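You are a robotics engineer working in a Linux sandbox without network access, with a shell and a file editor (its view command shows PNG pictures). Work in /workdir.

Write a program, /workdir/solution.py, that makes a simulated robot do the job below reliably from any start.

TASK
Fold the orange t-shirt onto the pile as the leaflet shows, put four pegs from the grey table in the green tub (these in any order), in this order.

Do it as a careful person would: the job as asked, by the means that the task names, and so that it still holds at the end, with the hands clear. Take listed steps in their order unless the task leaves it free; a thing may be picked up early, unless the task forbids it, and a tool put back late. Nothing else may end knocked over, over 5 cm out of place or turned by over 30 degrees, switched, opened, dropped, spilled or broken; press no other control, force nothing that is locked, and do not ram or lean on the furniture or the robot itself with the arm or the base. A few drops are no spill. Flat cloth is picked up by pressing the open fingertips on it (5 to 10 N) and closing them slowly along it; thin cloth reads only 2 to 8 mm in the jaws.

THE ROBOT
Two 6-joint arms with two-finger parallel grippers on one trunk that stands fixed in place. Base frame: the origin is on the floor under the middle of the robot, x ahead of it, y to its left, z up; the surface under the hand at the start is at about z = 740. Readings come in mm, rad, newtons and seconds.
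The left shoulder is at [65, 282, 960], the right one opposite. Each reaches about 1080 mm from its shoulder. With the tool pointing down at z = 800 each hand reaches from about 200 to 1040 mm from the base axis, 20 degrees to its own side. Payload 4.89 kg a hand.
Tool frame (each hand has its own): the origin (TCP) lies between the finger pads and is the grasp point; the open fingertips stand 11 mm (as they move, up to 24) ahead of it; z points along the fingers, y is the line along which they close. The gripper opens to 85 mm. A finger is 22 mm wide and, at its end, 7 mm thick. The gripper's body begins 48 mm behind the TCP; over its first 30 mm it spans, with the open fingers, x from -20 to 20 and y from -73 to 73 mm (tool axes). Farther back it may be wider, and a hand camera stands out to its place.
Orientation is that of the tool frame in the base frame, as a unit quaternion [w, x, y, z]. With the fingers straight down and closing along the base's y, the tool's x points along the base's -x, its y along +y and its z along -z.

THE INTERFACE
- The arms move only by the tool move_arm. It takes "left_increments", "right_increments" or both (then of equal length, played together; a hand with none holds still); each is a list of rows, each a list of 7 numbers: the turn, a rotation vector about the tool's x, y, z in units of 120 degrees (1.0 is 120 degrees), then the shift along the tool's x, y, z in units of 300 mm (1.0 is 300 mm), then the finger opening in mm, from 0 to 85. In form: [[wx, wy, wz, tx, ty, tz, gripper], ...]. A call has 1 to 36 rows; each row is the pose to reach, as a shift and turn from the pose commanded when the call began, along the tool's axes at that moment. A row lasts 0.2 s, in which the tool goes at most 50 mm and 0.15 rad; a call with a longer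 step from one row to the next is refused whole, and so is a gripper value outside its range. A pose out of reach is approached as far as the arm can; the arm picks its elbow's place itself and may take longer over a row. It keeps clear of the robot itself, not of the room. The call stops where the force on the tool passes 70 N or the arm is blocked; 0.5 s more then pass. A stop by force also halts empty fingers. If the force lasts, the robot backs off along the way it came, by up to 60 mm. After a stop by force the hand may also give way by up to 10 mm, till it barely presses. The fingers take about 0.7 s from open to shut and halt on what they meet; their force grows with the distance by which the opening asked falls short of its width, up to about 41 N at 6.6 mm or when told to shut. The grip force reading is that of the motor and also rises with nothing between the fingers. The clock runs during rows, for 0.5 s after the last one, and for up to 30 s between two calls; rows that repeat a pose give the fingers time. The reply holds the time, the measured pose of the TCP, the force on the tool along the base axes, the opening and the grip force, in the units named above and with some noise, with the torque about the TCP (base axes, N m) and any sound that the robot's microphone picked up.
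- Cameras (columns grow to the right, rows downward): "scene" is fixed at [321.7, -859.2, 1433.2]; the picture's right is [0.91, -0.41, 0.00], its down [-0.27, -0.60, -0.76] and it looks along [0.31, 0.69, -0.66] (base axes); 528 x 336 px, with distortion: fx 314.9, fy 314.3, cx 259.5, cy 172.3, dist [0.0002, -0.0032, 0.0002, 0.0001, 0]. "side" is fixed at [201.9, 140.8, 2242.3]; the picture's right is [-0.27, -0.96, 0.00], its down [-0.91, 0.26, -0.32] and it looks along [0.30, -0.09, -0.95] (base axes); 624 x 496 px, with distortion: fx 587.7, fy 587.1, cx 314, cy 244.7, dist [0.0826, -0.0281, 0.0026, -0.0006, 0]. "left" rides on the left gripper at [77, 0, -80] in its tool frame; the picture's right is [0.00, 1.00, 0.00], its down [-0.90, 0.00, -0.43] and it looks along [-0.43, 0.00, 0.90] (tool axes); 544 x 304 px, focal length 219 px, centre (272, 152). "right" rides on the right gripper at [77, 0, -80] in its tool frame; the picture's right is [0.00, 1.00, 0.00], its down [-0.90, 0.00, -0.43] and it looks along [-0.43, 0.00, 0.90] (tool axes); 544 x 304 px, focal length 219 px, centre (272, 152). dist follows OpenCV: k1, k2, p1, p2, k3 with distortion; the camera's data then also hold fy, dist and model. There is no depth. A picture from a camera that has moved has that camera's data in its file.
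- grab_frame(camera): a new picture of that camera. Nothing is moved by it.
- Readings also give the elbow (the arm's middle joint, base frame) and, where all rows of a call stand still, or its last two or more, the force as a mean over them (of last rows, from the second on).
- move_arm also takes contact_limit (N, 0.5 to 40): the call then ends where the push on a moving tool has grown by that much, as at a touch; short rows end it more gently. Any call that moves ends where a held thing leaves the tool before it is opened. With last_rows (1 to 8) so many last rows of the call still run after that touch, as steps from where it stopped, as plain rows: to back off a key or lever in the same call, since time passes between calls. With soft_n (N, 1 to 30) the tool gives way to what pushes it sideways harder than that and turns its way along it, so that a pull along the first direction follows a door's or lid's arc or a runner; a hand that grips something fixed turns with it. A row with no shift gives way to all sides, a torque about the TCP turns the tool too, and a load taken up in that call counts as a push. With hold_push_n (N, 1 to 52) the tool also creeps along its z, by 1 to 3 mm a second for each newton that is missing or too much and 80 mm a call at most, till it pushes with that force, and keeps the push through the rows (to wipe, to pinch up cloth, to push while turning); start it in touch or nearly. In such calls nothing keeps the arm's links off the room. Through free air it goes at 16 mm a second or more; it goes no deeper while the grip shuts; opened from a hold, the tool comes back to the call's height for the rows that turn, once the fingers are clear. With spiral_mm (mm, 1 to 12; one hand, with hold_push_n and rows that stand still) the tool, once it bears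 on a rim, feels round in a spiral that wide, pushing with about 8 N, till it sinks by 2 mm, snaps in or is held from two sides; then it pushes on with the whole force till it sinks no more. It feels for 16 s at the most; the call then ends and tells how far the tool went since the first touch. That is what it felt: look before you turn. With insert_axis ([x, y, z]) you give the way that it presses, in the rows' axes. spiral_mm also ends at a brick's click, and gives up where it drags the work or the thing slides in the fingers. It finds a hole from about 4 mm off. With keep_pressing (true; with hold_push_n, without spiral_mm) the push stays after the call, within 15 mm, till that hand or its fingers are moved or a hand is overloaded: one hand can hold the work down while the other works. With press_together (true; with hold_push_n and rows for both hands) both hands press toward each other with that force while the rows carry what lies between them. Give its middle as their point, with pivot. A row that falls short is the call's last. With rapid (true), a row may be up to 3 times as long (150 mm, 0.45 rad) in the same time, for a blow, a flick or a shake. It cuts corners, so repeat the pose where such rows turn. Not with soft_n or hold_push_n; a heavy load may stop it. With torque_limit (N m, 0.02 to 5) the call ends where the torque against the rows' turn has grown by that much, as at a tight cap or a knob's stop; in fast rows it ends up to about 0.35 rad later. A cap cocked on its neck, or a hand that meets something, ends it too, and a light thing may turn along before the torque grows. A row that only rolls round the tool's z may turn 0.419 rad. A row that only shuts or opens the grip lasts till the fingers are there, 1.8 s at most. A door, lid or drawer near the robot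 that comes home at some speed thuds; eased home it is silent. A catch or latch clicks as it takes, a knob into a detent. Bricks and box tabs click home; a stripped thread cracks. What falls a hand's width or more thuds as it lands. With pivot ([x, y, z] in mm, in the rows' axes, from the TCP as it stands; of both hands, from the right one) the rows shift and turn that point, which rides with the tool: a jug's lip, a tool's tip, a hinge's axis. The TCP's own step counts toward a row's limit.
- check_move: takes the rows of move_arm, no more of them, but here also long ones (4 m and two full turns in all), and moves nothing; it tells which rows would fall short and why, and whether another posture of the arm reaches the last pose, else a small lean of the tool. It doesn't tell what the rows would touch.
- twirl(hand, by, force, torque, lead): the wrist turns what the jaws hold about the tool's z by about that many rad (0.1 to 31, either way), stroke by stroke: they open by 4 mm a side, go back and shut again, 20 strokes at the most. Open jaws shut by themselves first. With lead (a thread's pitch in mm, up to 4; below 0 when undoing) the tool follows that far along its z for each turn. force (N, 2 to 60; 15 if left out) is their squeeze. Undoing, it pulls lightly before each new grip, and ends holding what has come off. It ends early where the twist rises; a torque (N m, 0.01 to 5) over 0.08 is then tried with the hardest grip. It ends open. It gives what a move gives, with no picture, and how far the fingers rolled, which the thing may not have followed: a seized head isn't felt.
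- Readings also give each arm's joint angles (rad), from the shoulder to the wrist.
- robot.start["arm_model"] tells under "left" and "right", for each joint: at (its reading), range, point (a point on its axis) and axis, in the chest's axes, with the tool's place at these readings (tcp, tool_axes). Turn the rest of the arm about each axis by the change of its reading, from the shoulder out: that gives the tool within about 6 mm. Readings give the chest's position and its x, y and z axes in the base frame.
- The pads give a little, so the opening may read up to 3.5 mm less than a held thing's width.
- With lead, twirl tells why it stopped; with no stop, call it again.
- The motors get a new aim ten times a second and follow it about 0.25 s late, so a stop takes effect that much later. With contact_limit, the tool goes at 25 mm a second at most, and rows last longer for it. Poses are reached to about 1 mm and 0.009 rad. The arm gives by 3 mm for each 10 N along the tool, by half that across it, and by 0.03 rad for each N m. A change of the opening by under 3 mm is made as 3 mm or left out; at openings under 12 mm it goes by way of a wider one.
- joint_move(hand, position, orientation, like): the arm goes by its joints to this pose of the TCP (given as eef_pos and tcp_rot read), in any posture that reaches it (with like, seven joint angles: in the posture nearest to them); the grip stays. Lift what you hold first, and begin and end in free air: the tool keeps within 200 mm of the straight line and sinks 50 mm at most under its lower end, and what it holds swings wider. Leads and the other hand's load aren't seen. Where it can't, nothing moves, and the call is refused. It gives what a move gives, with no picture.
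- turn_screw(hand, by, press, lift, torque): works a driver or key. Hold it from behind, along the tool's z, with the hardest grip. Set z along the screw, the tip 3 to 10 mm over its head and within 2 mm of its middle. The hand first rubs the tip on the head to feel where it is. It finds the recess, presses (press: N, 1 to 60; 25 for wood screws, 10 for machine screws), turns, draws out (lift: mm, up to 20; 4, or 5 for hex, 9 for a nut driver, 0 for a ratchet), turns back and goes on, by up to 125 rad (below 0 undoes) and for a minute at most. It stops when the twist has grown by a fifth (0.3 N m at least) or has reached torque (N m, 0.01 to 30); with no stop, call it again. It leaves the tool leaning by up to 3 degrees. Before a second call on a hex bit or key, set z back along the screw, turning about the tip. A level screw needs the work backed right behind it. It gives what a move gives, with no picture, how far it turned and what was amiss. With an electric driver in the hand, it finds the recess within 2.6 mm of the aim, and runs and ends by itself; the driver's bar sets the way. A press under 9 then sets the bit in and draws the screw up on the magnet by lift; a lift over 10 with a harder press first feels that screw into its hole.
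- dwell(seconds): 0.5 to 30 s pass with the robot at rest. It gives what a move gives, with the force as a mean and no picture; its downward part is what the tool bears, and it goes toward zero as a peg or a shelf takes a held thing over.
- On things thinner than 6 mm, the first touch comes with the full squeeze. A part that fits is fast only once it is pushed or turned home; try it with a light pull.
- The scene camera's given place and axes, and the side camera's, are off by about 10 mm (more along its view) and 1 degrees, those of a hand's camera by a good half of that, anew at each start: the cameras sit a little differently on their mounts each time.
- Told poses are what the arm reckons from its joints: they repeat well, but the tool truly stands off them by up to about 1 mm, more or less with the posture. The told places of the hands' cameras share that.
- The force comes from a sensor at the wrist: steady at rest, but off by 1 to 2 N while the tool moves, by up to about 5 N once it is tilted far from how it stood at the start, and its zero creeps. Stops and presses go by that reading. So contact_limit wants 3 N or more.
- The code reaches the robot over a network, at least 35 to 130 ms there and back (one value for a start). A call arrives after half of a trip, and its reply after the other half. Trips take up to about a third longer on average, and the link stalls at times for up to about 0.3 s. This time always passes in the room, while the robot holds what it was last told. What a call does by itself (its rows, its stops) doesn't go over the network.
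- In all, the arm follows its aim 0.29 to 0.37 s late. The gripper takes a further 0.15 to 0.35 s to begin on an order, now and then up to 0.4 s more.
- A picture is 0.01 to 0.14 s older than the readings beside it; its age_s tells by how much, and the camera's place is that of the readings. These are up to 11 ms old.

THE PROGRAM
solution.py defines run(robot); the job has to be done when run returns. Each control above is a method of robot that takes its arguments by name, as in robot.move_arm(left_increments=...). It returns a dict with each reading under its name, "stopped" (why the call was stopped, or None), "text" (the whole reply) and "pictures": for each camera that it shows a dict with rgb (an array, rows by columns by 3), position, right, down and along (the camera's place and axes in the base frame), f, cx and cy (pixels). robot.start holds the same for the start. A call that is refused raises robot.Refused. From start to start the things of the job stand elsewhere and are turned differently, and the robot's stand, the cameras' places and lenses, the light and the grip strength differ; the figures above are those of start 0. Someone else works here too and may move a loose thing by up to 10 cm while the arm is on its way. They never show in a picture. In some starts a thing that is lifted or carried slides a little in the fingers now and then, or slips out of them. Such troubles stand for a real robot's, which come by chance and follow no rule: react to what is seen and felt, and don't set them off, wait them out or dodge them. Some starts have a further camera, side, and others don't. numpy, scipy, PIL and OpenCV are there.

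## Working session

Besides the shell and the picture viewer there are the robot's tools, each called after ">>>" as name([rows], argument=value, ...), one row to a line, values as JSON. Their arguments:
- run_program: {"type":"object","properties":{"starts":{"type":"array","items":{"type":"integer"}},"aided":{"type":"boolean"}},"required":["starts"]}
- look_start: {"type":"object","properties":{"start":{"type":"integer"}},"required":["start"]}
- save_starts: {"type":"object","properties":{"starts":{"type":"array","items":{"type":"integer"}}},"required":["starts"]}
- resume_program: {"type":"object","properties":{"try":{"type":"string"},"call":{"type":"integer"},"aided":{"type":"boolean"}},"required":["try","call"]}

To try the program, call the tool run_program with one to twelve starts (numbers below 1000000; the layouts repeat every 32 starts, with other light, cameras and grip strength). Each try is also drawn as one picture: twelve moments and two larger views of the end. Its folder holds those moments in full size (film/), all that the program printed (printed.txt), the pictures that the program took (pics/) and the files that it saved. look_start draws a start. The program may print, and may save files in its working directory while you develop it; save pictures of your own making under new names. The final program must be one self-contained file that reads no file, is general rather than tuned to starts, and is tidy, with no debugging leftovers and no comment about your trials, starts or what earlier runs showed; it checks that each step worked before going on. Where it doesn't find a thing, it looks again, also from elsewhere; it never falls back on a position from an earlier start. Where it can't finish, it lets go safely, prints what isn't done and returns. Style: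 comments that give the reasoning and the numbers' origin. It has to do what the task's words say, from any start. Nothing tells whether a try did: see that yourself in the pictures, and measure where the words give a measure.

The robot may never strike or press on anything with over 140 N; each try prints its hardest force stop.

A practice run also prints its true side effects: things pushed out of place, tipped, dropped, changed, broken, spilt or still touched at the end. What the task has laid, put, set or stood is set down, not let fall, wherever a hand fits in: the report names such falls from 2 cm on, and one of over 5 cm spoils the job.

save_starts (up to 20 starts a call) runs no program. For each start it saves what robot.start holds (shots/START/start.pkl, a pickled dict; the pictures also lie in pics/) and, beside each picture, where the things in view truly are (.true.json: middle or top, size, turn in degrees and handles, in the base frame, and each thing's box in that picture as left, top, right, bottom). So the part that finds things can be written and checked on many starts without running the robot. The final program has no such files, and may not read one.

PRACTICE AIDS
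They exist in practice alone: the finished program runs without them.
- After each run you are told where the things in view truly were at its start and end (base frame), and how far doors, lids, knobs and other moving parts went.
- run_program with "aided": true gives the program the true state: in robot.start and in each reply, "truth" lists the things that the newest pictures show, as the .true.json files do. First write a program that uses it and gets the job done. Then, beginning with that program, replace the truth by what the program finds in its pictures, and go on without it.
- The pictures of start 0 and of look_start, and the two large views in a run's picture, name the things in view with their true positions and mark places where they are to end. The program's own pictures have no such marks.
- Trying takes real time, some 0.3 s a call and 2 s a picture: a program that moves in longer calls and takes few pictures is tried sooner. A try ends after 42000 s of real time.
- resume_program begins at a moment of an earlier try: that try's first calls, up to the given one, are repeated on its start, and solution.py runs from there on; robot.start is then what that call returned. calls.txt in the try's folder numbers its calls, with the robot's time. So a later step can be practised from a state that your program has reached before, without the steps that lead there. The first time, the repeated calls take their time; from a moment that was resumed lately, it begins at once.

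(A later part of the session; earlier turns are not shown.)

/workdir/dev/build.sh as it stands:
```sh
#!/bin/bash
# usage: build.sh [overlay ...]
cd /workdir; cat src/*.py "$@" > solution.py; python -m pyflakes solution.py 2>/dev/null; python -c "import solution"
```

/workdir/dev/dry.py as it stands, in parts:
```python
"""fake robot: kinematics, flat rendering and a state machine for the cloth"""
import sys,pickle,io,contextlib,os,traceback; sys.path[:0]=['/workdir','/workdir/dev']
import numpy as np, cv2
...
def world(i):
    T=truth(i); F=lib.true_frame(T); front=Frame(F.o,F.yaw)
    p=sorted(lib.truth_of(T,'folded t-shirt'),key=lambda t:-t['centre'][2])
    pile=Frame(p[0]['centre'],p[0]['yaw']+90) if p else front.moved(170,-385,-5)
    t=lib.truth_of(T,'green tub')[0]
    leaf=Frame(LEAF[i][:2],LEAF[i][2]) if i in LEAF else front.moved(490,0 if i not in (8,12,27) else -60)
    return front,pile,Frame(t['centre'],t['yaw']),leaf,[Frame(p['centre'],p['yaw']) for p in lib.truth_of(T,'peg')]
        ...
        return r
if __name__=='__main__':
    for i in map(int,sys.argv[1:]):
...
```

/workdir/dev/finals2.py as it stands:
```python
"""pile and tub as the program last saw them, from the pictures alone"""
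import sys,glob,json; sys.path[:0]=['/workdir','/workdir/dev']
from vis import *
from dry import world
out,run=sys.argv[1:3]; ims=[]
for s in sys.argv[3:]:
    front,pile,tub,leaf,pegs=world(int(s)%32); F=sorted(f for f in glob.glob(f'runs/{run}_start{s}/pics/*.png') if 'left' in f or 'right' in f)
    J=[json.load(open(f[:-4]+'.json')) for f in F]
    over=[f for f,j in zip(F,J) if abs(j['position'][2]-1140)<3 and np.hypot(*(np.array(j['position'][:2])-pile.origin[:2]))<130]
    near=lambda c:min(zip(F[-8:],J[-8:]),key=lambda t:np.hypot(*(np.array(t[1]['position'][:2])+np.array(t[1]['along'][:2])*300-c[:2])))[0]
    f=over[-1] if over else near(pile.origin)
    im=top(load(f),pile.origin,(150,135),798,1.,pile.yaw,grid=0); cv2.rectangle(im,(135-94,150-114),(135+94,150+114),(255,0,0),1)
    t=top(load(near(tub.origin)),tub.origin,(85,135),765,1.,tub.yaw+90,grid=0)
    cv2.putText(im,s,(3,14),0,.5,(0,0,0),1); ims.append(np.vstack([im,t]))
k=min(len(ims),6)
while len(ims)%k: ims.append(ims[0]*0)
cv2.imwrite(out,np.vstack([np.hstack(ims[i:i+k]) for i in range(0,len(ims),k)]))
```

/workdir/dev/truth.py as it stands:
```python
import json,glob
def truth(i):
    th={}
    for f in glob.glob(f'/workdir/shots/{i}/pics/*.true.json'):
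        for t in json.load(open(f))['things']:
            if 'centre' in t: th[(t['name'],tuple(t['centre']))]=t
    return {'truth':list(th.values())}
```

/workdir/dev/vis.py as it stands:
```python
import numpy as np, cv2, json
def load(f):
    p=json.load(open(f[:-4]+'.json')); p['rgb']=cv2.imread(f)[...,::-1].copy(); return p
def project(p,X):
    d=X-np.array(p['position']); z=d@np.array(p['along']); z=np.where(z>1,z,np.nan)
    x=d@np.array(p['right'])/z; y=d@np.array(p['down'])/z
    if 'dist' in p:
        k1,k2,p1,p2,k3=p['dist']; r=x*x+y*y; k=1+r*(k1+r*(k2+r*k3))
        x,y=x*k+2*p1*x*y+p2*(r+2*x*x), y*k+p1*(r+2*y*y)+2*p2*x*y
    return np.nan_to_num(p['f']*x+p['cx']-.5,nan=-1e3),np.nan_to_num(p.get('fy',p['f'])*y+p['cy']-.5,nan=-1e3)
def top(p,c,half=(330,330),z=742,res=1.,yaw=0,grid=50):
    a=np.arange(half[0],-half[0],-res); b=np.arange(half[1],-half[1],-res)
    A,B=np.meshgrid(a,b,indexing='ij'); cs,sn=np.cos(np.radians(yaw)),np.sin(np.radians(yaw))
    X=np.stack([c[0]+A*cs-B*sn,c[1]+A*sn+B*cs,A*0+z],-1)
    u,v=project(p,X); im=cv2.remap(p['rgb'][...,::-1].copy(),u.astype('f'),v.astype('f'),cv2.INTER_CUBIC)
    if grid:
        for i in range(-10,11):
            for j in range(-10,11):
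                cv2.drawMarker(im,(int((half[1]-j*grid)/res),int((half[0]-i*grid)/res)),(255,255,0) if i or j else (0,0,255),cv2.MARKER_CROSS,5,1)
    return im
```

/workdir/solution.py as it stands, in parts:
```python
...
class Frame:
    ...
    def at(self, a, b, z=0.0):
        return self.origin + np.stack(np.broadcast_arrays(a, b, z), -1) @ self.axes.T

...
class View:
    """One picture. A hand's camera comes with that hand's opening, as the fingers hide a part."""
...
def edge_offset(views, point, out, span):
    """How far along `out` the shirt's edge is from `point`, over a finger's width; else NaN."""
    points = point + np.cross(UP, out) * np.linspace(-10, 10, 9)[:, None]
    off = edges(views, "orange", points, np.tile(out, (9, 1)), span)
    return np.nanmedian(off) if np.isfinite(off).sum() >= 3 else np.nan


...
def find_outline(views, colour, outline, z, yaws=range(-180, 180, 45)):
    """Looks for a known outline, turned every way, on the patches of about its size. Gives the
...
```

```bash
cd /workdir; cat src/b_see.py; grep -n -i "start\b\|trial\|tried\|run \|layout" solution.py | grep '#\|"""' | head -20; awk 'length>100' solution.py; wc -l solution.py
```

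```text
# -------------------------------------------------------------------------------------- seeing

CAMERA = vec(77, 0, -80)
CAMERA_AXES = np.array([[0, 1, 0], [-0.903, 0, -0.43], [-0.43, 0, 0.903]]).T


def fingertip(opening):
    """How far the fingertips stand ahead of the TCP: 11 mm open, 24 mm shut, on an arc."""
    return np.sqrt(57.15 ** 2 - (opening / 2 - 5.5) ** 2) - 32.55


class View:
    """One picture. A hand's camera comes with that hand's opening, as the fingers hide a part."""

    def __init__(self, picture, opening=None, mount=np.zeros(6)):
        self.picture, self.opening = picture, opening
        self.remount(mount)
        rgb = cv2.GaussianBlur(np.asarray(picture["rgb"], np.float32), (0, 0), 0.6) + 6
        # The grey table tells the camera's colour cast. It is the cooler half of all that is
        # greyish, since floor and screen are warmer.
        tint = rgb / rgb.mean(2, keepdims=True)
        grey = (np.abs(tint - 1).max(2) < 0.13) & (rgb.mean(2) > 70)
        table = vec(140, 140, 140)
        if grey.mean() > 0.03:
            table = np.median(rgb[grey & (tint[..., 2] >= np.median(tint[grey, 2]))], 0)
        rgb *= (table.mean() / table).astype("f")
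        r, g, b = np.moveaxis(rgb / (rgb.mean(2, keepdims=True) + 10), 2, 0)
        # Each score is about 1 on its thing and about 0 on the table.
        self.score = {"orange": (r - g) / 0.47,
                      "blue": np.minimum(b - g, g - r) / 0.24,
                      "green": np.minimum(g - r, g - b) / 0.42,
                      "wood": np.minimum((r - b) / 0.40, (g - b) / 0.22),
                      "dark": 1 - rgb.max(2) / np.float32(table.mean())}

    def remount(self, mount):
        """Corrects the told camera place by a turn vector (rad) and a shift in its own axes."""
        told = np.array([self.picture[k] for k in ("right", "down", "along")], float).T
        self.axes = told @ Rotation.from_rotvec(mount[:3]).as_matrix()
        self.place = vec(*self.picture["position"]) + told @ mount[3:]
        self.tool_axes = told @ CAMERA_AXES.T
        self.tcp = vec(*self.picture["position"]) - self.tool_axes @ CAMERA

    def pixels(self, points):
        p = self.picture
        x, y, z = np.moveaxis((points - self.place) @ self.axes, -1, 0)
        x, y = np.where(z > 1, (x, y) / np.maximum(z, 1), 9.0).clip(-2, 2)
        if p.get("dist") is not None:
            k1, k2, p1, p2, k3 = p["dist"]
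            r = x * x + y * y
            x, y = (x * k + 2 * p1 * x * y + p2 * (r + 2 * x * x),
                    y * k + 2 * p2 * x * y + p1 * (r + 2 * y * y))
        return p["f"] * x + p["cx"] - 0.5, (p.get("fy") or p["f"]) * y + p["cy"] - 0.5

    def sample(self, colour, points):
        """The colour's score at points (rows, columns, 3); NaN where the camera can't see."""
        u, v = self.pixels(points)
        value = cv2.remap(self.score[colour], u.astype("f"), v.astype("f"), cv2.INTER_LINEAR,
                          borderMode=cv2.BORDER_CONSTANT, borderValue=np.nan)
        if self.opening is not None:
            # Where the line of sight passes the level of the fingertips, the fingers (22 mm wide)
            # and their links hide what lies outside the opening; 7 mm are allowed for the mount.
            eye = (self.place - self.tcp) @ self.tool_axes
            ray = (points - self.place) @ self.tool_axes
            hit = eye + ray * ((fingertip(self.opening) - eye[2]) / np.maximum(ray[..., 2:], 1))
            value[(hit[..., 0] < 11 + 7) & (np.abs(hit[..., 1]) > self.opening / 2 - 7)] = np.nan
        return value


def seen(views, colour, points):
    """The least score among the views: what stands high is cut down to its footprint."""
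    return np.fmin.reduce([view.sample(colour, points) for view in views])


def edges(views, colour, points, normals, span):
    """How far along each normal (within `span`) the colour ends; NaN where that isn't seen."""
    steps = np.arange(-span, span + 1.0)
    value = seen(views, colour, points[:, None] + normals[:, None] * steps[:, None])
    found = np.full(len(points), np.nan)
    for i, row in enumerate(value):
        ends = np.flatnonzero((row[:-1] >= 0.5) & (row[1:] < 0.5))
        if len(ends):
            k = ends[-1]
            found[i] = steps[k] + (row[k] - 0.5) / (row[k] - row[k + 1])
    return found


def edge_offset(views, point, out, span):
    """How far along `out` the shirt's edge is from `point`, over a finger's width; else NaN."""
    points = point + np.cross(UP, out) * np.linspace(-10, 10, 9)[:, None]
    off = edges(views, "orange", points, np.tile(out, (9, 1)), span)
    return np.nanmedian(off) if np.isfinite(off).sum() >= 3 else np.nan


def patches(views, colour, z, step, least=0.5):
    """The patches of a colour at height z over all that the arms reach, largest first, each as
    the list of its grid points. Specks under 3 square cm are left out."""
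    def spread(x, y, step):
        return Frame((0, 0), 0).at(np.arange(*x, step)[:, None], np.arange(*y, step), z)

    coarse = spread((150, 1250), (-1000, 1000), 5)
    coarse = coarse[seen(views, colour, coarse) > least]
    if not len(coarse):
        return []
    grid = spread(*np.c_[coarse.min(0) - 15, coarse.max(0) + 15][:2], step)
    mask = (seen(views, colour, grid) > least).astype(np.uint8)
    found = []
    for contour in cv2.findContours(mask, cv2.RETR_EXTERNAL, cv2.CHAIN_APPROX_SIMPLE)[0]:
        if cv2.contourArea(contour) * step ** 2 > 300:
            found.append(grid[cv2.drawContours(mask * 0, [contour], -1, 1, -1) > 0])
    return sorted(found, key=len, reverse=True)


def outline_offsets(views, colour, outline, frame, z, span):
    """Rim points of the outline at `frame`, their normals, and how far off the seen edge is."""
    rim, normal = rim_points(outline, 12)
    points, normals = frame.at(*rim.T, z), normal @ frame.axes[:, :2].T
    return points, normals, edges(views, colour, points, normals, span)


def fit_outline(views, colour, outline, frame, z):
    """Moves `frame` onto the seen edges. Also gives the share of the rim that fits to 8 mm."""
    for span in (40, 20, 12):
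        points, normals, off = outline_offsets(views, colour, outline, frame, z, span)
        ok = np.isfinite(off)
        if ok.sum() < 12:
            return frame, 0.0
        lever = np.cross(points - frame.origin, normals)[:, 2] * np.pi / 180
        effect = np.c_[normals @ frame.u, normals @ frame.v, lever][ok]
        fit = least_squares(lambda x: effect @ x - off[ok], np.zeros(3), loss="soft_l1", f_scale=2)
        frame = frame.moved(*fit.x)
    return frame, np.sum(np.abs(fit.fun) < 8) / len(off)


def find_outline(views, colour, outline, z, yaws=range(-180, 180, 45)):
    """Looks for a known outline, turned every way, on the patches of about its size. Gives the
    frame that fits best and the share of the rim that fits."""
    moments = cv2.moments(outline.astype("f"))
    area, middle = moments["m00"], moments["m10"] / moments["m00"]
    found = [patch for patch in patches(views, colour, z, 3) if 0.4 < len(patch) * 9 / area < 2]
    best, least = (None, 0.0), np.inf
    for patch, yaw in product(found, yaws):
        start = Frame(patch.mean(0), yaw).moved(-middle)
        frame, share = fit_outline(views, colour, outline, start, z)
        off = outline_offsets(views, colour, outline, frame, z, 12)[2]
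        misfit = np.nan_to_num(np.abs(off), nan=12).mean()
        if misfit < least:
            best, least = (frame, share), misfit
    return best


def find_pegs(view):
    """Frames of the wooden sticks of a peg's size that show whole in this view. In bright light
    wood looks pale, so a lower score is tried as well."""
    pegs = []
    for least in (0.5, 0.3):
        for patch in patches([view], "wood", PEG_TOP / 2, 1.5, least):
            spread = np.linalg.eigh(np.cov(patch.T))[1]
            frame = Frame(patch.mean(0), heading(spread[:, -1]))
            along = frame.local(patch)[:, 0]
            length, frame = np.ptp(along), frame.moved((along.max() + along.min()) / 2)
            # Seen from aslant, a peg's height adds to its length.
            ray = view.place - frame.origin
            longest = 122 + PEG_TOP * np.hypot(*ray[:2]) / ray[2]
            if not (92 < length < longest and 7 < len(patch) * 1.5 ** 2 / length < 28):
                continue
            # The shirt is redder than wood, and streaks of floor have no bare table beside them.
            wood, orange = (view.sample(hue, patch[None]).mean() for hue in ("wood", "orange"))
            beside = frame.at(np.arange(-40, 41, 5), vec(-20, 20)[:, None])
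            bare = (view.sample("wood", beside) < wood - 0.35) & (view.sample("dark", beside) < 0.6)
            known = any(np.linalg.norm(frame.origin - peg.origin) < 18 for peg in pegs)
            if orange < 0.6 * wood and bare.mean() > 0.65 and not known:
                pegs.append(frame)
    return pegs


def find_leaflet(views, behind):
    """Frame at the middle of the leaflet's foot, from its five drawings beyond `behind`. Any two
    orange patches are tried as the ends of their row, which are 330 mm apart."""
    middles = []
    for view in map(copy, views):
        # What shows beside the fingers counts too, as no edge is measured here.
        view.opening = None
        middles += [patch.mean(0) for patch in patches([view], "orange", DRAWINGS, 2)
                    if behind.local(patch)[:, 0].min() > 0]

    def misfit(ends):
        row = np.linspace(*ends, 5)
        return cdist(row, middles).min(1).sum() + abs(np.linalg.norm(row[0] - row[4]) - 330)

    rows = [(p, q) for p, q in product(middles, middles) if (p - q) @ behind.v > 250]
    if not rows or min(map(misfit, rows)) > 60:
        return None
    left, right = min(rows, key=misfit)
    frame = Frame((left + right) / 2, heading(left - right) - 90)
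    return frame.moved(-DRAWINGS * LEAFLET_SLOPE - 18)


def calibrate(shots, frame):
    """Finds how each hand's camera sits on its mount, from (hand, view) pairs of the spread shirt.

    The told places are off by some 5 mm and half a degree, too much for pinching an edge. The
    outline must come to lie at one place in all views, whose heights and turns differ.
    """
    x = np.zeros(15)
    for span in (30, 12, 8):
        rays = []
        for hand, view in shots:
            points, normals, off = outline_offsets([view], "orange", SHIRT, frame, 1.5, span)
            ok = np.isfinite(off)
            sight = (points[ok] + normals[ok] * off[ok, None] - view.place) @ view.axes
            rays.append((hand, view, sight, frame.local(points[ok]), normals[ok] @ frame.axes))

        def misses(x):
            moved, out = frame.moved(*x[:3]), [x[3:] / np.tile(np.repeat([0.01, 5], 3), 2)]
            for hand, view, sight, rim, normal in rays:
                view.remount(x[3:9] if hand == "left" else x[9:])
                ray = sight @ view.axes.T
                hit = view.place + ray * (TABLE + 1.5 - view.place[2]) / ray[:, 2:]
                out.append(np.sum((moved.local(hit) - rim) * normal, 1) / 1.5)
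            return np.concatenate(out)

        x = least_squares(misses, x, loss="soft_l1", x_scale="jac").x
        misses(x)
        frame, x[:3] = frame.moved(*x[:3]), 0
    return frame, {"left": x[3:9], "right": x[9:]}
276:    wood looks pale, so a lower score is tried as well."""
301:    orange patches are tried as the ends of their row, which are 330 mm apart."""
491:    """Rows (hand: pose) that lead the hands from `start` through their ways' poses together.
779:    """The poses from which the pinches start, with the lowest corner 1 mm above the table.
1371 solution.py
```

```bash
cd /workdir; dev/build.sh; cp solution.py dev/sol_038.py; python -c "
import random; random.seed(5)
print([32*random.randrange(13000,31000)+l for l in (11,6,26,31,1,2,21,23,25,8,12,15)])
print([32*random.randrange(13000,31000)+l for l in (27,0,3,4,5,7,9,10,13,14)])
print([32*random.randrange(13000,31000)+l for l in (16,17,18,19,20,22,24,28,29,30)])"
```

```text
[683851, 791942, 971802, 446431, 904225, 677122, 470389, 580471, 534713, 805832, 907852, 674543]
[815259, 986144, 522915, 677444, 429733, 643239, 843977, 709066, 606925, 824366]
[583344, 491441, 561522, 882451, 548852, 554678, 417880, 421596, 635645, 641950]
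```

>>> run_program(starts=[683851,791942,971802,446431,904225,677122,470389,580471,534713,805832,907852,674543])

```text
start 683851: the program ran to its end; ended at 367 s after 197 calls; force stops 0; side effects: none; picture: runs/038_start683851/film.png
truly, at the start (base frame, mm): orange t-shirt middle [471.0, -229.0, 742.0], its own corners (two of the hem, then the upper outer ends) [[231.0, -75.0, 742.0], [249.0, -408.0, 742.0], [600.0, -474.0, 743.0], [571.0, 30.0, 743.0]], the middle of its top edge [674.0, -217.0, 742.0], 100% lying open; peg middle [885.0, 86.0, 748.0], turned -156.0 degrees; green tub top [447.0, 184.0, 743.0], turned 159.0 degrees; peg middle [314.0, 230.0, 748.0], turned 101.0 degrees; peg middle [761.0, -797.0, 748.0], turned -109.0 degrees; peg middle [642.0, -804.0, 748.0], turned 70.0 degrees; green tub middle [447.0, 184.0, 767.0], turned 159.0 degrees; folded t-shirt middle [376.0, -688.0, 771.0], turned -102.0 degrees; leaflet middle [831.0, -286.0, 873.0], turned -81.0 degrees; folded t-shirt middle [373.0, -700.0, 750.0], turned -104.0 degrees
truly, at the end (base frame, mm): orange t-shirt middle [370.0, -674.0, 793.0], its own corners (two of the hem, then the upper outer ends) [[457.0, -626.0, 785.0], [455.0, -747.0, 786.0], [418.0, -628.0, 791.0], [413.0, -735.0, 798.0]], the middle of its top edge [494.0, -680.0, 783.0], 30% lying open; peg middle [442.0, 168.0, 752.0], turned 159.0 degrees; green tub top [447.0, 185.0, 743.0], turned 159.0 degrees; peg middle [453.0, 203.0, 752.0], turned 160.0 degrees; peg middle [429.0, 194.0, 768.0], turned -150.0 degrees; peg middle [468.0, 176.0, 768.0], turned 26.0 degrees; leaflet middle [831.0, -286.0, 873.0], turned -81.0 degrees
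The shirt's edges (near, far, right, left) are off the pile's by [ 2.  6.  1. 13.] mm.
The shirt is on the pile and the pegs are in the tub.

start 791942: the program ran to its end; ended at 319 s after 184 calls; force stops 0; side effects: none; picture: runs/038_start791942/film.png
truly, at the start (base frame, mm): orange t-shirt middle [464.0, -46.0, 742.0], its own corners (two of the hem, then the upper outer ends) [[225.0, 110.0, 742.0], [240.0, -223.0, 742.0], [590.0, -293.0, 743.0], [567.0, 211.0, 743.0]], the middle of its top edge [667.0, -37.0, 742.0], 100% lying open; peg middle [654.0, 418.0, 748.0], turned 80.0 degrees; green tub top [398.0, 266.0, 743.0], turned -28.0 degrees; peg middle [937.0, -401.0, 748.0], turned -169.0 degrees; peg middle [938.0, 291.0, 748.0], turned -10.0 degrees; peg middle [795.0, -419.0, 748.0], turned -122.0 degrees; leaflet middle [809.0, -69.0, 873.0], turned -89.0 degrees; folded t-shirt middle [418.0, -466.0, 771.0], turned -82.0 degrees; folded t-shirt middle [420.0, -469.0, 750.0], turned -84.0 degrees; green tub middle [398.0, 266.0, 767.0], turned -28.0 degrees
truly, at the end (base frame, mm): orange t-shirt middle [404.0, -463.0, 793.0], its own corners (two of the hem, then the upper outer ends) [[480.0, -398.0, 787.0], [503.0, -508.0, 785.0], [439.0, -404.0, 792.0], [464.0, -467.0, 802.0]], the middle of its top edge [525.0, -453.0, 783.0], 30% lying open; peg middle [407.0, 283.0, 752.0], turned 152.0 degrees; green tub top [398.0, 266.0, 743.0], turned -28.0 degrees; peg middle [391.0, 252.0, 752.0], turned -28.0 degrees; peg middle [418.0, 253.0, 768.0], turned -157.0 degrees; peg middle [382.0, 276.0, 768.0], turned -163.0 degrees; leaflet middle [809.0, -69.0, 873.0], turned -89.0 degrees
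The shirt's edges (near, far, right, left) are off the pile's by [4. 1. 4. 5.] mm.
The shirt is on the pile and the pegs are in the tub.

start 971802: the program ran to its end; ended at 370 s after 196 calls; force stops 0; side effects: none; picture: runs/038_start971802/film.png
truly, at the start (base frame, mm): orange t-shirt middle [656.0, -31.0, 742.0], its own corners (two of the hem, then the upper outer ends) [[422.0, 131.0, 742.0], [428.0, -201.0, 742.0], [775.0, -281.0, 743.0], [766.0, 223.0, 743.0]], the middle of its top edge [859.0, -28.0, 742.0], 100% lying open; peg middle [523.0, 408.0, 748.0], turned 104.0 degrees; green tub top [864.0, 349.0, 743.0], turned -171.0 degrees; peg middle [916.0, -358.0, 748.0], turned -105.0 degrees; peg middle [593.0, 227.0, 748.0], turned -179.0 degrees; peg middle [981.0, -570.0, 748.0], turned 175.0 degrees; folded t-shirt middle [690.0, -465.0, 771.0], turned -106.0 degrees; folded t-shirt middle [686.0, -472.0, 750.0], turned -109.0 degrees
truly, at the end (base frame, mm): orange t-shirt middle [672.0, -461.0, 792.0], its own corners (two of the hem, then the upper outer ends) [[779.0, -432.0, 786.0], [738.0, -549.0, 786.0], [732.0, -444.0, 788.0], [690.0, -505.0, 798.0]], the middle of its top edge [787.0, -491.0, 783.0], 31% lying open; peg middle [867.0, 332.0, 752.0], turned -171.0 degrees; green tub top [864.0, 350.0, 743.0], turned -171.0 degrees; peg middle [861.0, 367.0, 752.0], turned -171.0 degrees; peg middle [843.0, 348.0, 768.0], turned 60.0 degrees; peg middle [885.0, 355.0, 768.0], turned -125.0 degrees; leaflet middle [1091.0, -158.0, 873.0], turned -88.0 degrees
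The shirt's edges (near, far, right, left) are off the pile's by [ 4. -1. 16.  2.] mm.
The shirt is on the pile and the pegs are in the tub.

start 446431: the program ran to its end; ended at 351 s after 196 calls; force stops 0; side effects: none; picture: runs/038_start446431/film.png
truly, at the start (base frame, mm): orange t-shirt middle [690.0, -26.0, 742.0], its own corners (two of the hem, then the upper outer ends) [[445.0, 121.0, 742.0], [473.0, -211.0, 742.0], [825.0, -267.0, 743.0], [783.0, 235.0, 743.0]], the middle of its top edge [892.0, -9.0, 742.0], 100% lying open; peg middle [762.0, 415.0, 748.0], turned 65.0 degrees; green tub top [599.0, 471.0, 743.0], turned 87.0 degrees; peg middle [892.0, -349.0, 748.0], turned -83.0 degrees; peg middle [903.0, 498.0, 748.0], turned 20.0 degrees; peg middle [970.0, -456.0, 748.0], turned -55.0 degrees; green tub middle [599.0, 471.0, 767.0], turned 87.0 degrees; folded t-shirt middle [685.0, -439.0, 771.0], turned -114.0 degrees; folded t-shirt middle [679.0, -441.0, 750.0], turned -116.0 degrees
truly, at the end (base frame, mm): orange t-shirt middle [668.0, -432.0, 793.0], its own corners (two of the hem, then the upper outer ends) [[769.0, -412.0, 787.0], [736.0, -519.0, 786.0], [731.0, -410.0, 798.0], [691.0, -491.0, 799.0]], the middle of its top edge [787.0, -462.0, 783.0], 30% lying open; peg middle [619.0, 470.0, 752.0], turned 87.0 degrees; green tub top [600.0, 471.0, 743.0], turned 87.0 degrees; peg middle [584.0, 470.0, 752.0], turned -93.0 degrees; peg middle [597.0, 448.0, 768.0], turned -42.0 degrees; peg middle [602.0, 491.0, 768.0], turned -48.0 degrees; leaflet middle [1046.0, 61.0, 873.0], turned -96.0 degrees
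The shirt's edges (near, far, right, left) are off the pile's by [2. 4. 3. 6.] mm.
The shirt is on the pile and the pegs are in the tub.

start 904225: the program ran to its end; ended at 336 s after 184 calls; force stops 0; side effects: none; picture: runs/038_start904225/film.png
truly, at the start (base frame, mm): orange t-shirt middle [521.0, -130.0, 742.0], its own corners (two of the hem, then the upper outer ends) [[281.0, 24.0, 742.0], [299.0, -308.0, 742.0], [649.0, -376.0, 743.0], [623.0, 128.0, 743.0]], the middle of its top edge [724.0, -119.0, 742.0], 100% lying open; peg middle [504.0, 470.0, 748.0], turned -23.0 degrees; green tub top [462.0, 285.0, 743.0], turned 52.0 degrees; peg middle [759.0, 191.0, 748.0], turned 170.0 degrees; peg middle [944.0, -542.0, 748.0], turned -14.0 degrees; peg middle [705.0, -484.0, 748.0], turned -162.0 degrees; green tub middle [462.0, 285.0, 767.0], turned 52.0 degrees; leaflet middle [890.0, -141.0, 873.0], turned -97.0 degrees; folded t-shirt middle [422.0, -547.0, 771.0], turned -81.0 degrees; folded t-shirt middle [424.0, -549.0, 750.0], turned -84.0 degrees
truly, at the end (base frame, mm): orange t-shirt middle [408.0, -549.0, 793.0], its own corners (two of the hem, then the upper outer ends) [[487.0, -498.0, 786.0], [507.0, -618.0, 786.0], [452.0, -499.0, 793.0], [441.0, -586.0, 797.0]], the middle of its top edge [527.0, -523.0, 783.0], 30% lying open; peg middle [478.0, 272.0, 752.0], turned 50.0 degrees; green tub top [463.0, 285.0, 743.0], turned 52.0 degrees; peg middle [451.0, 294.0, 752.0], turned -129.0 degrees; peg middle [448.0, 266.0, 768.0], turned 103.0 degrees; peg middle [476.0, 301.0, 768.0], turned -83.0 degrees; leaflet middle [890.0, -141.0, 873.0], turned -97.0 degrees
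The shirt's edges (near, far, right, left) are off the pile's by [ 4.  1. 13.  3.] mm.
The shirt is on the pile and the pegs are in the tub.

start 677122: the program ran to its end; ended at 327 s after 183 calls; force stops 0; side effects: none; picture: runs/038_start677122/film.png
truly, at the start (base frame, mm): orange t-shirt middle [513.0, -2.0, 742.0], its own corners (two of the hem, then the upper outer ends) [[281.0, 164.0, 742.0], [282.0, -169.0, 742.0], [628.0, -254.0, 743.0], [627.0, 250.0, 743.0]], the middle of its top edge [716.0, -2.0, 742.0], 100% lying open; peg middle [659.0, -370.0, 748.0], turned 27.0 degrees; green tub top [461.0, 428.0, 743.0], turned 17.0 degrees; peg middle [754.0, 523.0, 748.0], turned 157.0 degrees; peg middle [942.0, 390.0, 748.0], turned 10.0 degrees; peg middle [663.0, -514.0, 748.0], turned 87.0 degrees; green tub middle [461.0, 428.0, 767.0], turned 17.0 degrees; leaflet middle [891.0, -62.0, 873.0], turned -82.0 degrees; folded t-shirt middle [420.0, -458.0, 771.0], turned -99.0 degrees; folded t-shirt middle [417.0, -472.0, 750.0], turned -102.0 degrees
truly, at the end (base frame, mm): orange t-shirt middle [405.0, -457.0, 793.0], its own corners (two of the hem, then the upper outer ends) [[502.0, -425.0, 785.0], [478.0, -541.0, 785.0], [460.0, -425.0, 791.0], [435.0, -507.0, 796.0]], the middle of its top edge [528.0, -470.0, 783.0], 31% lying open; peg middle [466.0, 412.0, 752.0], turned -162.0 degrees; green tub top [461.0, 429.0, 743.0], turned 18.0 degrees; peg middle [455.0, 446.0, 752.0], turned 18.0 degrees; peg middle [438.0, 427.0, 768.0], turned -112.0 degrees; peg middle [480.0, 435.0, 768.0], turned 63.0 degrees; leaflet middle [891.0, -62.0, 873.0], turned -82.0 degrees
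The shirt's edges (near, far, right, left) are off the pile's by [ 4.  1. 16.  6.] mm.
The shirt is on the pile and the pegs are in the tub.

start 470389: the program ran to its end; ended at 322 s after 183 calls; force stops 0; side effects: none; picture: runs/038_start470389/film.png
truly, at the start (base frame, mm): orange t-shirt middle [736.0, 44.0, 742.0], its own corners (two of the hem, then the upper outer ends) [[498.0, 200.0, 742.0], [512.0, -132.0, 742.0], [862.0, -203.0, 743.0], [840.0, 301.0, 743.0]], the middle of its top edge [939.0, 53.0, 742.0], 100% lying open; peg middle [842.0, 459.0, 748.0], turned 52.0 degrees; green tub top [618.0, 379.0, 743.0], turned 67.0 degrees; peg middle [927.0, -435.0, 748.0], turned 101.0 degrees; peg middle [825.0, -461.0, 748.0], turned -83.0 degrees; peg middle [945.0, 382.0, 748.0], turned -87.0 degrees; green tub middle [618.0, 379.0, 767.0], turned 67.0 degrees; folded t-shirt middle [616.0, -357.0, 771.0], turned -86.0 degrees; folded t-shirt middle [618.0, -363.0, 750.0], turned -88.0 degrees
truly, at the end (base frame, mm): orange t-shirt middle [600.0, -359.0, 794.0], its own corners (two of the hem, then the upper outer ends) [[691.0, -307.0, 789.0], [692.0, -394.0, 786.0], [633.0, -313.0, 797.0], [623.0, -407.0, 796.0]], the middle of its top edge [720.0, -342.0, 783.0], 29% lying open; peg middle [634.0, 375.0, 752.0], turned -111.0 degrees; green tub top [616.0, 379.0, 743.0], turned 67.0 degrees; peg middle [600.0, 388.0, 752.0], turned -113.0 degrees; peg middle [604.0, 358.0, 768.0], turned -62.0 degrees; peg middle [624.0, 397.0, 768.0], turned 112.0 degrees; leaflet middle [1085.0, 60.0, 873.0], turned -98.0 degrees
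The shirt's edges (near, far, right, left) are off the pile's by [ 2. -1. -1. -2.] mm.
The shirt is on the pile and the pegs are in the tub.

start 580471: the program ran to its end; ended at 327 s after 184 calls; force stops 0; side effects: none; picture: runs/038_start580471/film.png
truly, at the start (base frame, mm): orange t-shirt middle [721.0, 70.0, 742.0], its own corners (two of the hem, then the upper outer ends) [[481.0, 224.0, 742.0], [499.0, -108.0, 742.0], [849.0, -176.0, 743.0], [823.0, 328.0, 743.0]], the middle of its top edge [924.0, 81.0, 742.0], 100% lying open; peg middle [611.0, -505.0, 748.0], turned 95.0 degrees; green tub top [646.0, 367.0, 743.0], turned -180.0 degrees; peg middle [906.0, 432.0, 748.0], turned -71.0 degrees; peg middle [947.0, -468.0, 748.0], turned -116.0 degrees; peg middle [734.0, 639.0, 748.0], turned 8.0 degrees; folded t-shirt middle [647.0, -308.0, 771.0], turned -85.0 degrees; green tub middle [646.0, 367.0, 767.0], turned -180.0 degrees; folded t-shirt middle [649.0, -314.0, 750.0], turned -88.0 degrees
truly, at the end (base frame, mm): orange t-shirt middle [634.0, -309.0, 793.0], its own corners (two of the hem, then the upper outer ends) [[723.0, -245.0, 783.0], [731.0, -378.0, 786.0], [674.0, -256.0, 794.0], [673.0, -361.0, 793.0]], the middle of its top edge [753.0, -285.0, 783.0], 30% lying open; peg middle [645.0, 349.0, 752.0], turned -1.0 degrees; green tub top [646.0, 367.0, 743.0], turned -180.0 degrees; peg middle [646.0, 384.0, 752.0], turned 1.0 degrees; peg middle [623.0, 369.0, 768.0], turned -129.0 degrees; peg middle [666.0, 366.0, 768.0], turned 46.0 degrees; leaflet middle [1082.0, 105.0, 873.0], turned -84.0 degrees
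The shirt's edges (near, far, right, left) are off the pile's by [ 0.  1. 16.  3.] mm.
The shirt is on the pile and the pegs are in the tub.

start 534713: the program ran to its end; ended at 327 s after 184 calls; force stops 0; side effects: none; picture: runs/038_start534713/film.png
truly, at the start (base frame, mm): orange t-shirt middle [519.0, 101.0, 742.0], its own corners (two of the hem, then the upper outer ends) [[287.0, 267.0, 742.0], [288.0, -66.0, 742.0], [635.0, -151.0, 743.0], [633.0, 354.0, 743.0]], the middle of its top edge [722.0, 102.0, 742.0], 100% lying open; peg middle [780.0, -234.0, 748.0], turned 121.0 degrees; green tub top [413.0, 579.0, 743.0], turned -139.0 degrees; peg middle [631.0, 466.0, 748.0], turned -34.0 degrees; peg middle [888.0, 523.0, 748.0], turned 144.0 degrees; peg middle [565.0, -552.0, 748.0], turned -5.0 degrees; folded t-shirt middle [479.0, -364.0, 771.0], turned -78.0 degrees; folded t-shirt middle [482.0, -366.0, 750.0], turned -81.0 degrees; green tub middle [413.0, 579.0, 767.0], turned -139.0 degrees; leaflet middle [888.0, 109.0, 873.0], turned -77.0 degrees
truly, at the end (base frame, mm): orange t-shirt middle [463.0, -365.0, 793.0], its own corners (two of the hem, then the upper outer ends) [[538.0, -293.0, 785.0], [560.0, -398.0, 786.0], [481.0, -313.0, 793.0], [513.0, -405.0, 797.0]], the middle of its top edge [583.0, -334.0, 783.0], 30% lying open; peg middle [424.0, 564.0, 752.0], turned 38.0 degrees; green tub top [413.0, 579.0, 743.0], turned -139.0 degrees; peg middle [403.0, 591.0, 752.0], turned -139.0 degrees; peg middle [392.0, 566.0, 768.0], turned 92.0 degrees; peg middle [427.0, 592.0, 768.0], turned -95.0 degrees; leaflet middle [892.0, 109.0, 873.0], turned -78.0 degrees
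The shirt's edges (near, far, right, left) are off the pile's by [ 3.  0. -1.  8.] mm.
The shirt is on the pile and the pegs are in the tub.

start 805832: the program ran to its end; ended at 354 s after 193 calls; force stops 0; side effects: none; picture: runs/038_start805832/film.png
truly, at the start (base frame, mm): orange t-shirt middle [604.0, -5.0, 742.0], its own corners (two of the hem, then the upper outer ends) [[364.0, 150.0, 742.0], [381.0, -183.0, 742.0], [731.0, -251.0, 743.0], [706.0, 253.0, 743.0]], the middle of its top edge [807.0, 5.0, 742.0], 100% lying open; peg middle [932.0, -349.0, 748.0], turned -156.0 degrees; green tub top [497.0, 339.0, 743.0], turned -161.0 degrees; peg middle [1030.0, 251.0, 748.0], turned -153.0 degrees; peg middle [833.0, -508.0, 748.0], turned -121.0 degrees; peg middle [806.0, 350.0, 748.0], turned -86.0 degrees; green tub middle [497.0, 339.0, 767.0], turned -161.0 degrees; folded t-shirt middle [536.0, -444.0, 771.0], turned -98.0 degrees; folded t-shirt middle [533.0, -458.0, 750.0], turned -101.0 degrees
truly, at the end (base frame, mm): orange t-shirt middle [520.0, -435.0, 793.0], its own corners (two of the hem, then the upper outer ends) [[613.0, -372.0, 785.0], [597.0, -487.0, 785.0], [555.0, -403.0, 794.0], [550.0, -472.0, 802.0]], the middle of its top edge [644.0, -442.0, 783.0], 30% lying open; peg middle [503.0, 323.0, 752.0], turned 17.0 degrees; green tub top [497.0, 340.0, 743.0], turned -161.0 degrees; peg middle [490.0, 356.0, 752.0], turned -161.0 degrees; peg middle [471.0, 331.0, 768.0], turned 71.0 degrees; peg middle [514.0, 349.0, 768.0], turned -117.0 degrees; leaflet middle [1039.0, -25.0, 873.0], turned -97.0 degrees
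The shirt's edges (near, far, right, left) are off the pile's by [ 3.  2.  1. 14.] mm.
The shirt is on the pile and the pegs are in the tub.

start 907852: the program ran to its end; ended at 314 s after 183 calls; force stops 0; side effects: none; picture: runs/038_start907852/film.png
truly, at the start (base frame, mm): orange t-shirt middle [621.0, 20.0, 742.0], its own corners (two of the hem, then the upper outer ends) [[381.0, 174.0, 742.0], [399.0, -158.0, 742.0], [749.0, -226.0, 743.0], [723.0, 278.0, 743.0]], the middle of its top edge [824.0, 31.0, 742.0], 100% lying open; peg middle [867.0, -420.0, 748.0], turned 16.0 degrees; green tub top [806.0, 389.0, 743.0], turned 145.0 degrees; peg middle [781.0, -269.0, 748.0], turned 174.0 degrees; peg middle [925.0, 100.0, 748.0], turned -99.0 degrees; peg middle [588.0, 579.0, 748.0], turned -131.0 degrees; folded t-shirt middle [553.0, -353.0, 771.0], turned -87.0 degrees; folded t-shirt middle [555.0, -359.0, 750.0], turned -89.0 degrees; green tub middle [806.0, 389.0, 767.0], turned 145.0 degrees
truly, at the end (base frame, mm): orange t-shirt middle [540.0, -353.0, 793.0], its own corners (two of the hem, then the upper outer ends) [[623.0, -284.0, 785.0], [621.0, -407.0, 784.0], [586.0, -304.0, 790.0], [591.0, -397.0, 808.0]], the middle of its top edge [668.0, -341.0, 783.0], 31% lying open; peg middle [815.0, 409.0, 752.0], turned 147.0 degrees; green tub top [805.0, 387.0, 743.0], turned 145.0 degrees; peg middle [798.0, 374.0, 752.0], turned -35.0 degrees; peg middle [822.0, 373.0, 768.0], turned -162.0 degrees; peg middle [787.0, 399.0, 768.0], turned 11.0 degrees; leaflet middle [1069.0, 66.0, 873.0], turned -90.0 degrees
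The shirt's edges (near, far, right, left) are off the pile's by [2. 7. 3. 6.] mm.
The shirt is on the pile and the pegs are in the tub.

start 674543: the program ran to its end; ended at 366 s after 193 calls; force stops 0; side effects: none; picture: runs/038_start674543/film.png
truly, at the start (base frame, mm): orange t-shirt middle [687.0, -8.0, 742.0], its own corners (two of the hem, then the upper outer ends) [[454.0, 156.0, 742.0], [458.0, -177.0, 742.0], [804.0, -259.0, 743.0], [799.0, 246.0, 743.0]], the middle of its top edge [890.0, -6.0, 742.0], 100% lying open; peg middle [922.0, -498.0, 748.0], turned 34.0 degrees; green tub top [506.0, 473.0, 743.0], turned -96.0 degrees; peg middle [820.0, -415.0, 748.0], turned -21.0 degrees; peg middle [895.0, 439.0, 748.0], turned 16.0 degrees; peg middle [1021.0, 286.0, 748.0], turned -158.0 degrees; folded t-shirt middle [553.0, -340.0, 771.0], turned -88.0 degrees; folded t-shirt middle [553.0, -348.0, 750.0], turned -91.0 degrees; green tub middle [506.0, 473.0, 767.0], turned -96.0 degrees
truly, at the end (base frame, mm): orange t-shirt middle [541.0, -338.0, 793.0], its own corners (two of the hem, then the upper outer ends) [[624.0, -272.0, 785.0], [634.0, -410.0, 787.0], [578.0, -285.0, 793.0], [588.0, -392.0, 803.0]], the middle of its top edge [665.0, -326.0, 783.0], 31% lying open; peg middle [524.0, 470.0, 752.0], turned -95.0 degrees; green tub top [506.0, 473.0, 743.0], turned -96.0 degrees; peg middle [489.0, 473.0, 752.0], turned 84.0 degrees; peg middle [501.0, 448.0, 768.0], turned -44.0 degrees; peg middle [508.0, 490.0, 768.0], turned -51.0 degrees; leaflet middle [1075.0, -3.0, 873.0], turned -79.0 degrees
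The shirt's edges (near, far, right, left) are off the pile's by [2. 5. 7. 9.] mm.
The shirt is on the pile and the pegs are in the tub.
```

```bash
cd /workdir; python dev/finals2.py /tmp/m.png 038 683851 791942 971802 446431 904225 677122 470389 580471 534713 805832 907852 674543
```

```text
(no output)
```

View /tmp/m.png

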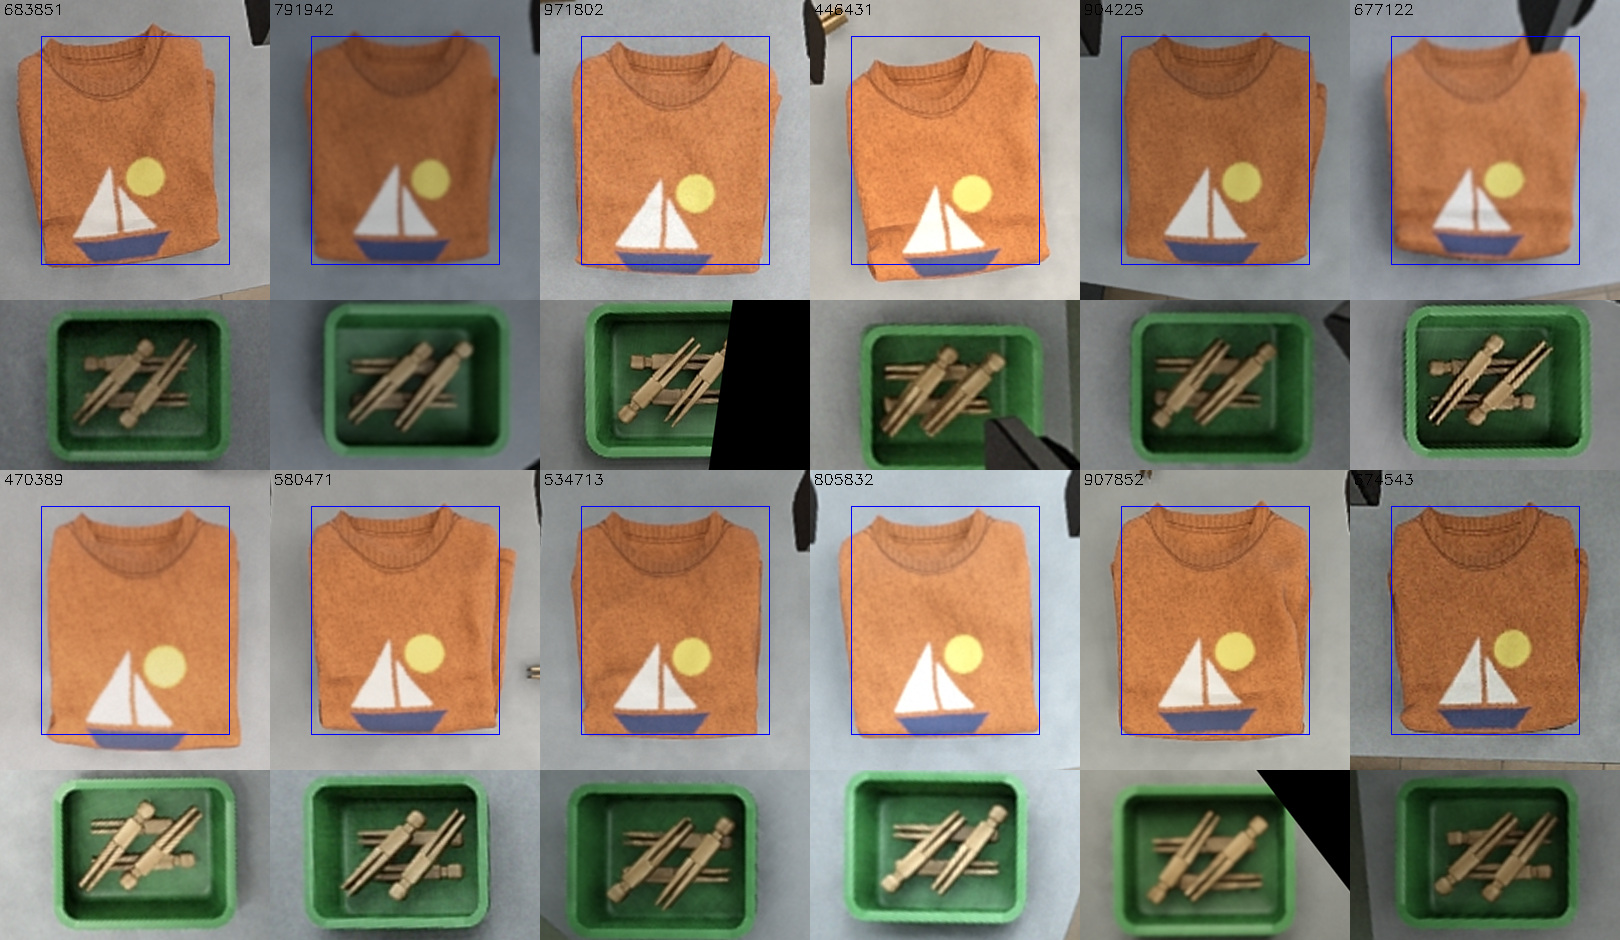

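```bash
cd /workdir; cat > dev/stages2.py <<'E'
"""strip, packet and pile from the pictures alone: out run starts..."""
import sys,glob,json; sys.path[:0]=['/workdir','/workdir/dev']
from vis import *
import solution as S
from dry import world
def stage_pics(run,s):
    F=sorted(f for f in glob.glob(f'runs/{run}_start{s}/pics/*.png') if 'left' in f or 'right' in f); J=[json.load(open(f[:-4]+'.json')) for f in F]
    pk=[k for k,j in enumerate(J) if abs(j['position'][2]-1079)<4 and abs(J[k-1]['position'][2]-1079)<4 and 'right' in F[k] and 'left' in F[k-1]][0]
    st=[k for k,j in enumerate(J[:pk]) if abs(j['position'][2]-1221.4)<3 and abs(J[k-1]['position'][2]-1221.4)<3 and 'right' in F[k] and 'left' in F[k-1]]
    return [(F[k-1],F[k]) for k in st[-2:]+[pk]],F,J
def widths(V,fr,As,z):
    o=[]
    for a in As:
        o.append([S.edge_offset(V,fr.at(a,s*94.5,z),s*fr.v,35) for s in (1,-1)])
    return np.array(o)
if __name__=='__main__':
    out,run=sys.argv[1:3]; ims=[]
    for s in sys.argv[3:]:
        front=world(int(s)%32)[0]; P,F,J=stage_pics(run,s); col=[]
        for (l,r),(shape,z,L) in zip(P[1:],((S.STRIP,4,433),(S.PACKET,10,214))):
            V=[S.View(load(f),85) for f in (l,r)]; fr,sh=S.find_outline(V,'orange',shape,z,[front.yaw])
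            im=top(load(l),fr.at(L/2,0),(L/2+35,130),740+z,1.,fr.yaw,grid=0); cv2.rectangle(im,(130-94,35),(130+94,35+L),(255,0,0),1); col.append(im)
            w=widths(V,fr,(30,70,130,200,300,380,420) if L>300 else (30,50,70,130,200),z); print(s,'strip ' if L>300 else 'packet','L',w[:,0].round(),'R',w[:,1].round())
        im=np.vstack(col); cv2.putText(im,s,(3,14),0,.5,(0,0,0),1); ims.append(im)
    cv2.imwrite(out,np.hstack(ims))
E
python dev/stages2.py /tmp/m.png 038 580471 904225 971802 677122 805832 470389
```

```text
580471 strip  L [nan nan nan nan nan nan -0.] R [nan nan nan nan nan nan  5.]Traceback (most recent call last):
  File "/workdir/dev/stages2.py", line 22, in <module>
    im=top(load(l),fr.at(L/2,0),(L/2+35,130),740+z,1.,fr.yaw,grid=0); cv2.rectangle(im,(130-94,35),(130+94,35+L),(255,0,0),1); col.append(im)
                   ^^^^^
AttributeError: 'NoneType' object has no attribute 'at'
```

View /tmp/m.png

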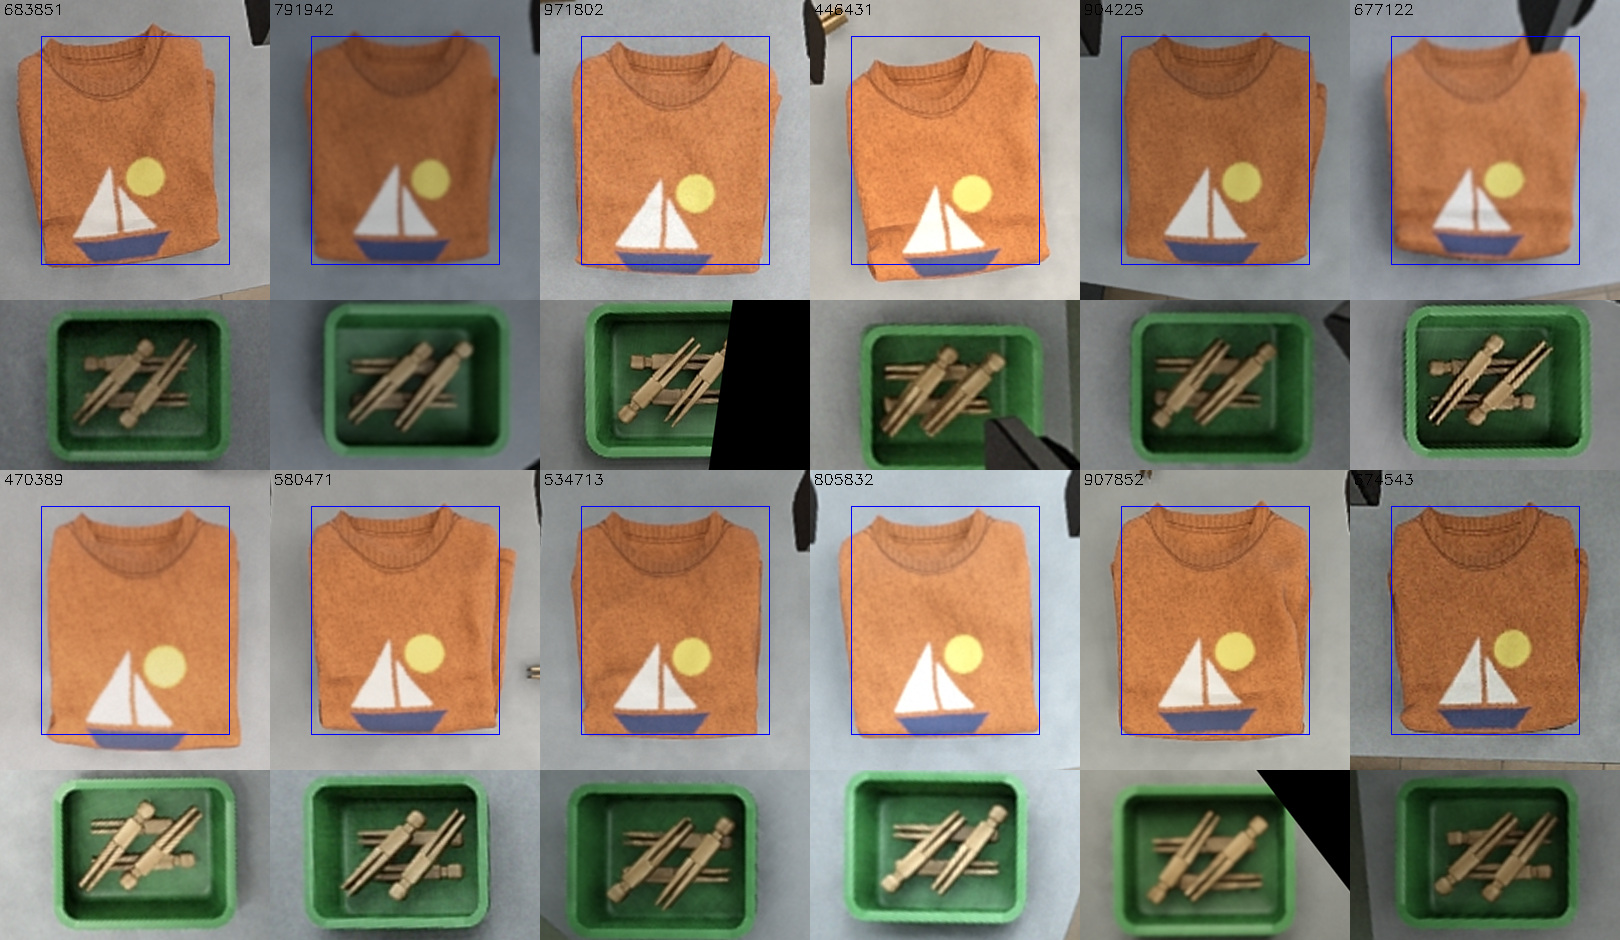

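```bash
cd /workdir; sed -i "s/pk=\[k for k,j in enumerate(J) if abs/pk=[k for k,j in enumerate(J) if k>18 and abs/" dev/stages2.py; python dev/stages2.py /tmp/m.png 038 580471 904225 971802 677122 805832 470389
```

```text
580471 strip  L [26. nan nan nan nan nan nan] R [25. nan nan nan nan nan nan]
580471 packet L [-9.  1. -1. -0. -4.] R [-3. -1.  1.  1. -5.]
904225 strip  L [-3. -3. -5. -5.  3.  6. nan] R [-7. -3. -2. -2.  4.  2.  0.]
904225 packet L [-4.  2.  0.  3. -4.] R [-1. -2. -0.  1.  3.]
971802 strip  L [24. nan nan nan nan nan nan] R [nan nan nan nan nan nan nan]
971802 packet L [ -9.  -7.  -6.  -8. -10.] R [-1. -2. -2. -4. -5.]Traceback (most recent call last):
  File "/workdir/dev/stages2.py", line 19, in <module>
    front=world(int(s)%32)[0]; P,F,J=stage_pics(run,s); col=[]
                                     ~~~~~~~~~~^^^^^^^
  File "/workdir/dev/stages2.py", line 8, in stage_pics
    pk=[k for k,j in enumerate(J) if k>18 and abs(j['position'][2]-1079)<4 and abs(J[k-1]['position'][2]-1079)<4 and 'right' in F[k] and 'left' in F[k-1]][0]
       ~~~~~~~~~~~~~~~~~~~~~~~~~~~~~~~~~~~~~~~~~~~~~~~~~~~~~~~~~~~~~~~~~~~~~~~~~~~~~~~~~~~~~~~~~~~~~~~~~~~~~~~~~~~~~~~~~~~~~~~~~~~~~~~~~~~~~~~~~~~~~~~~~~~^^^
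IndexError: list index out of range
```

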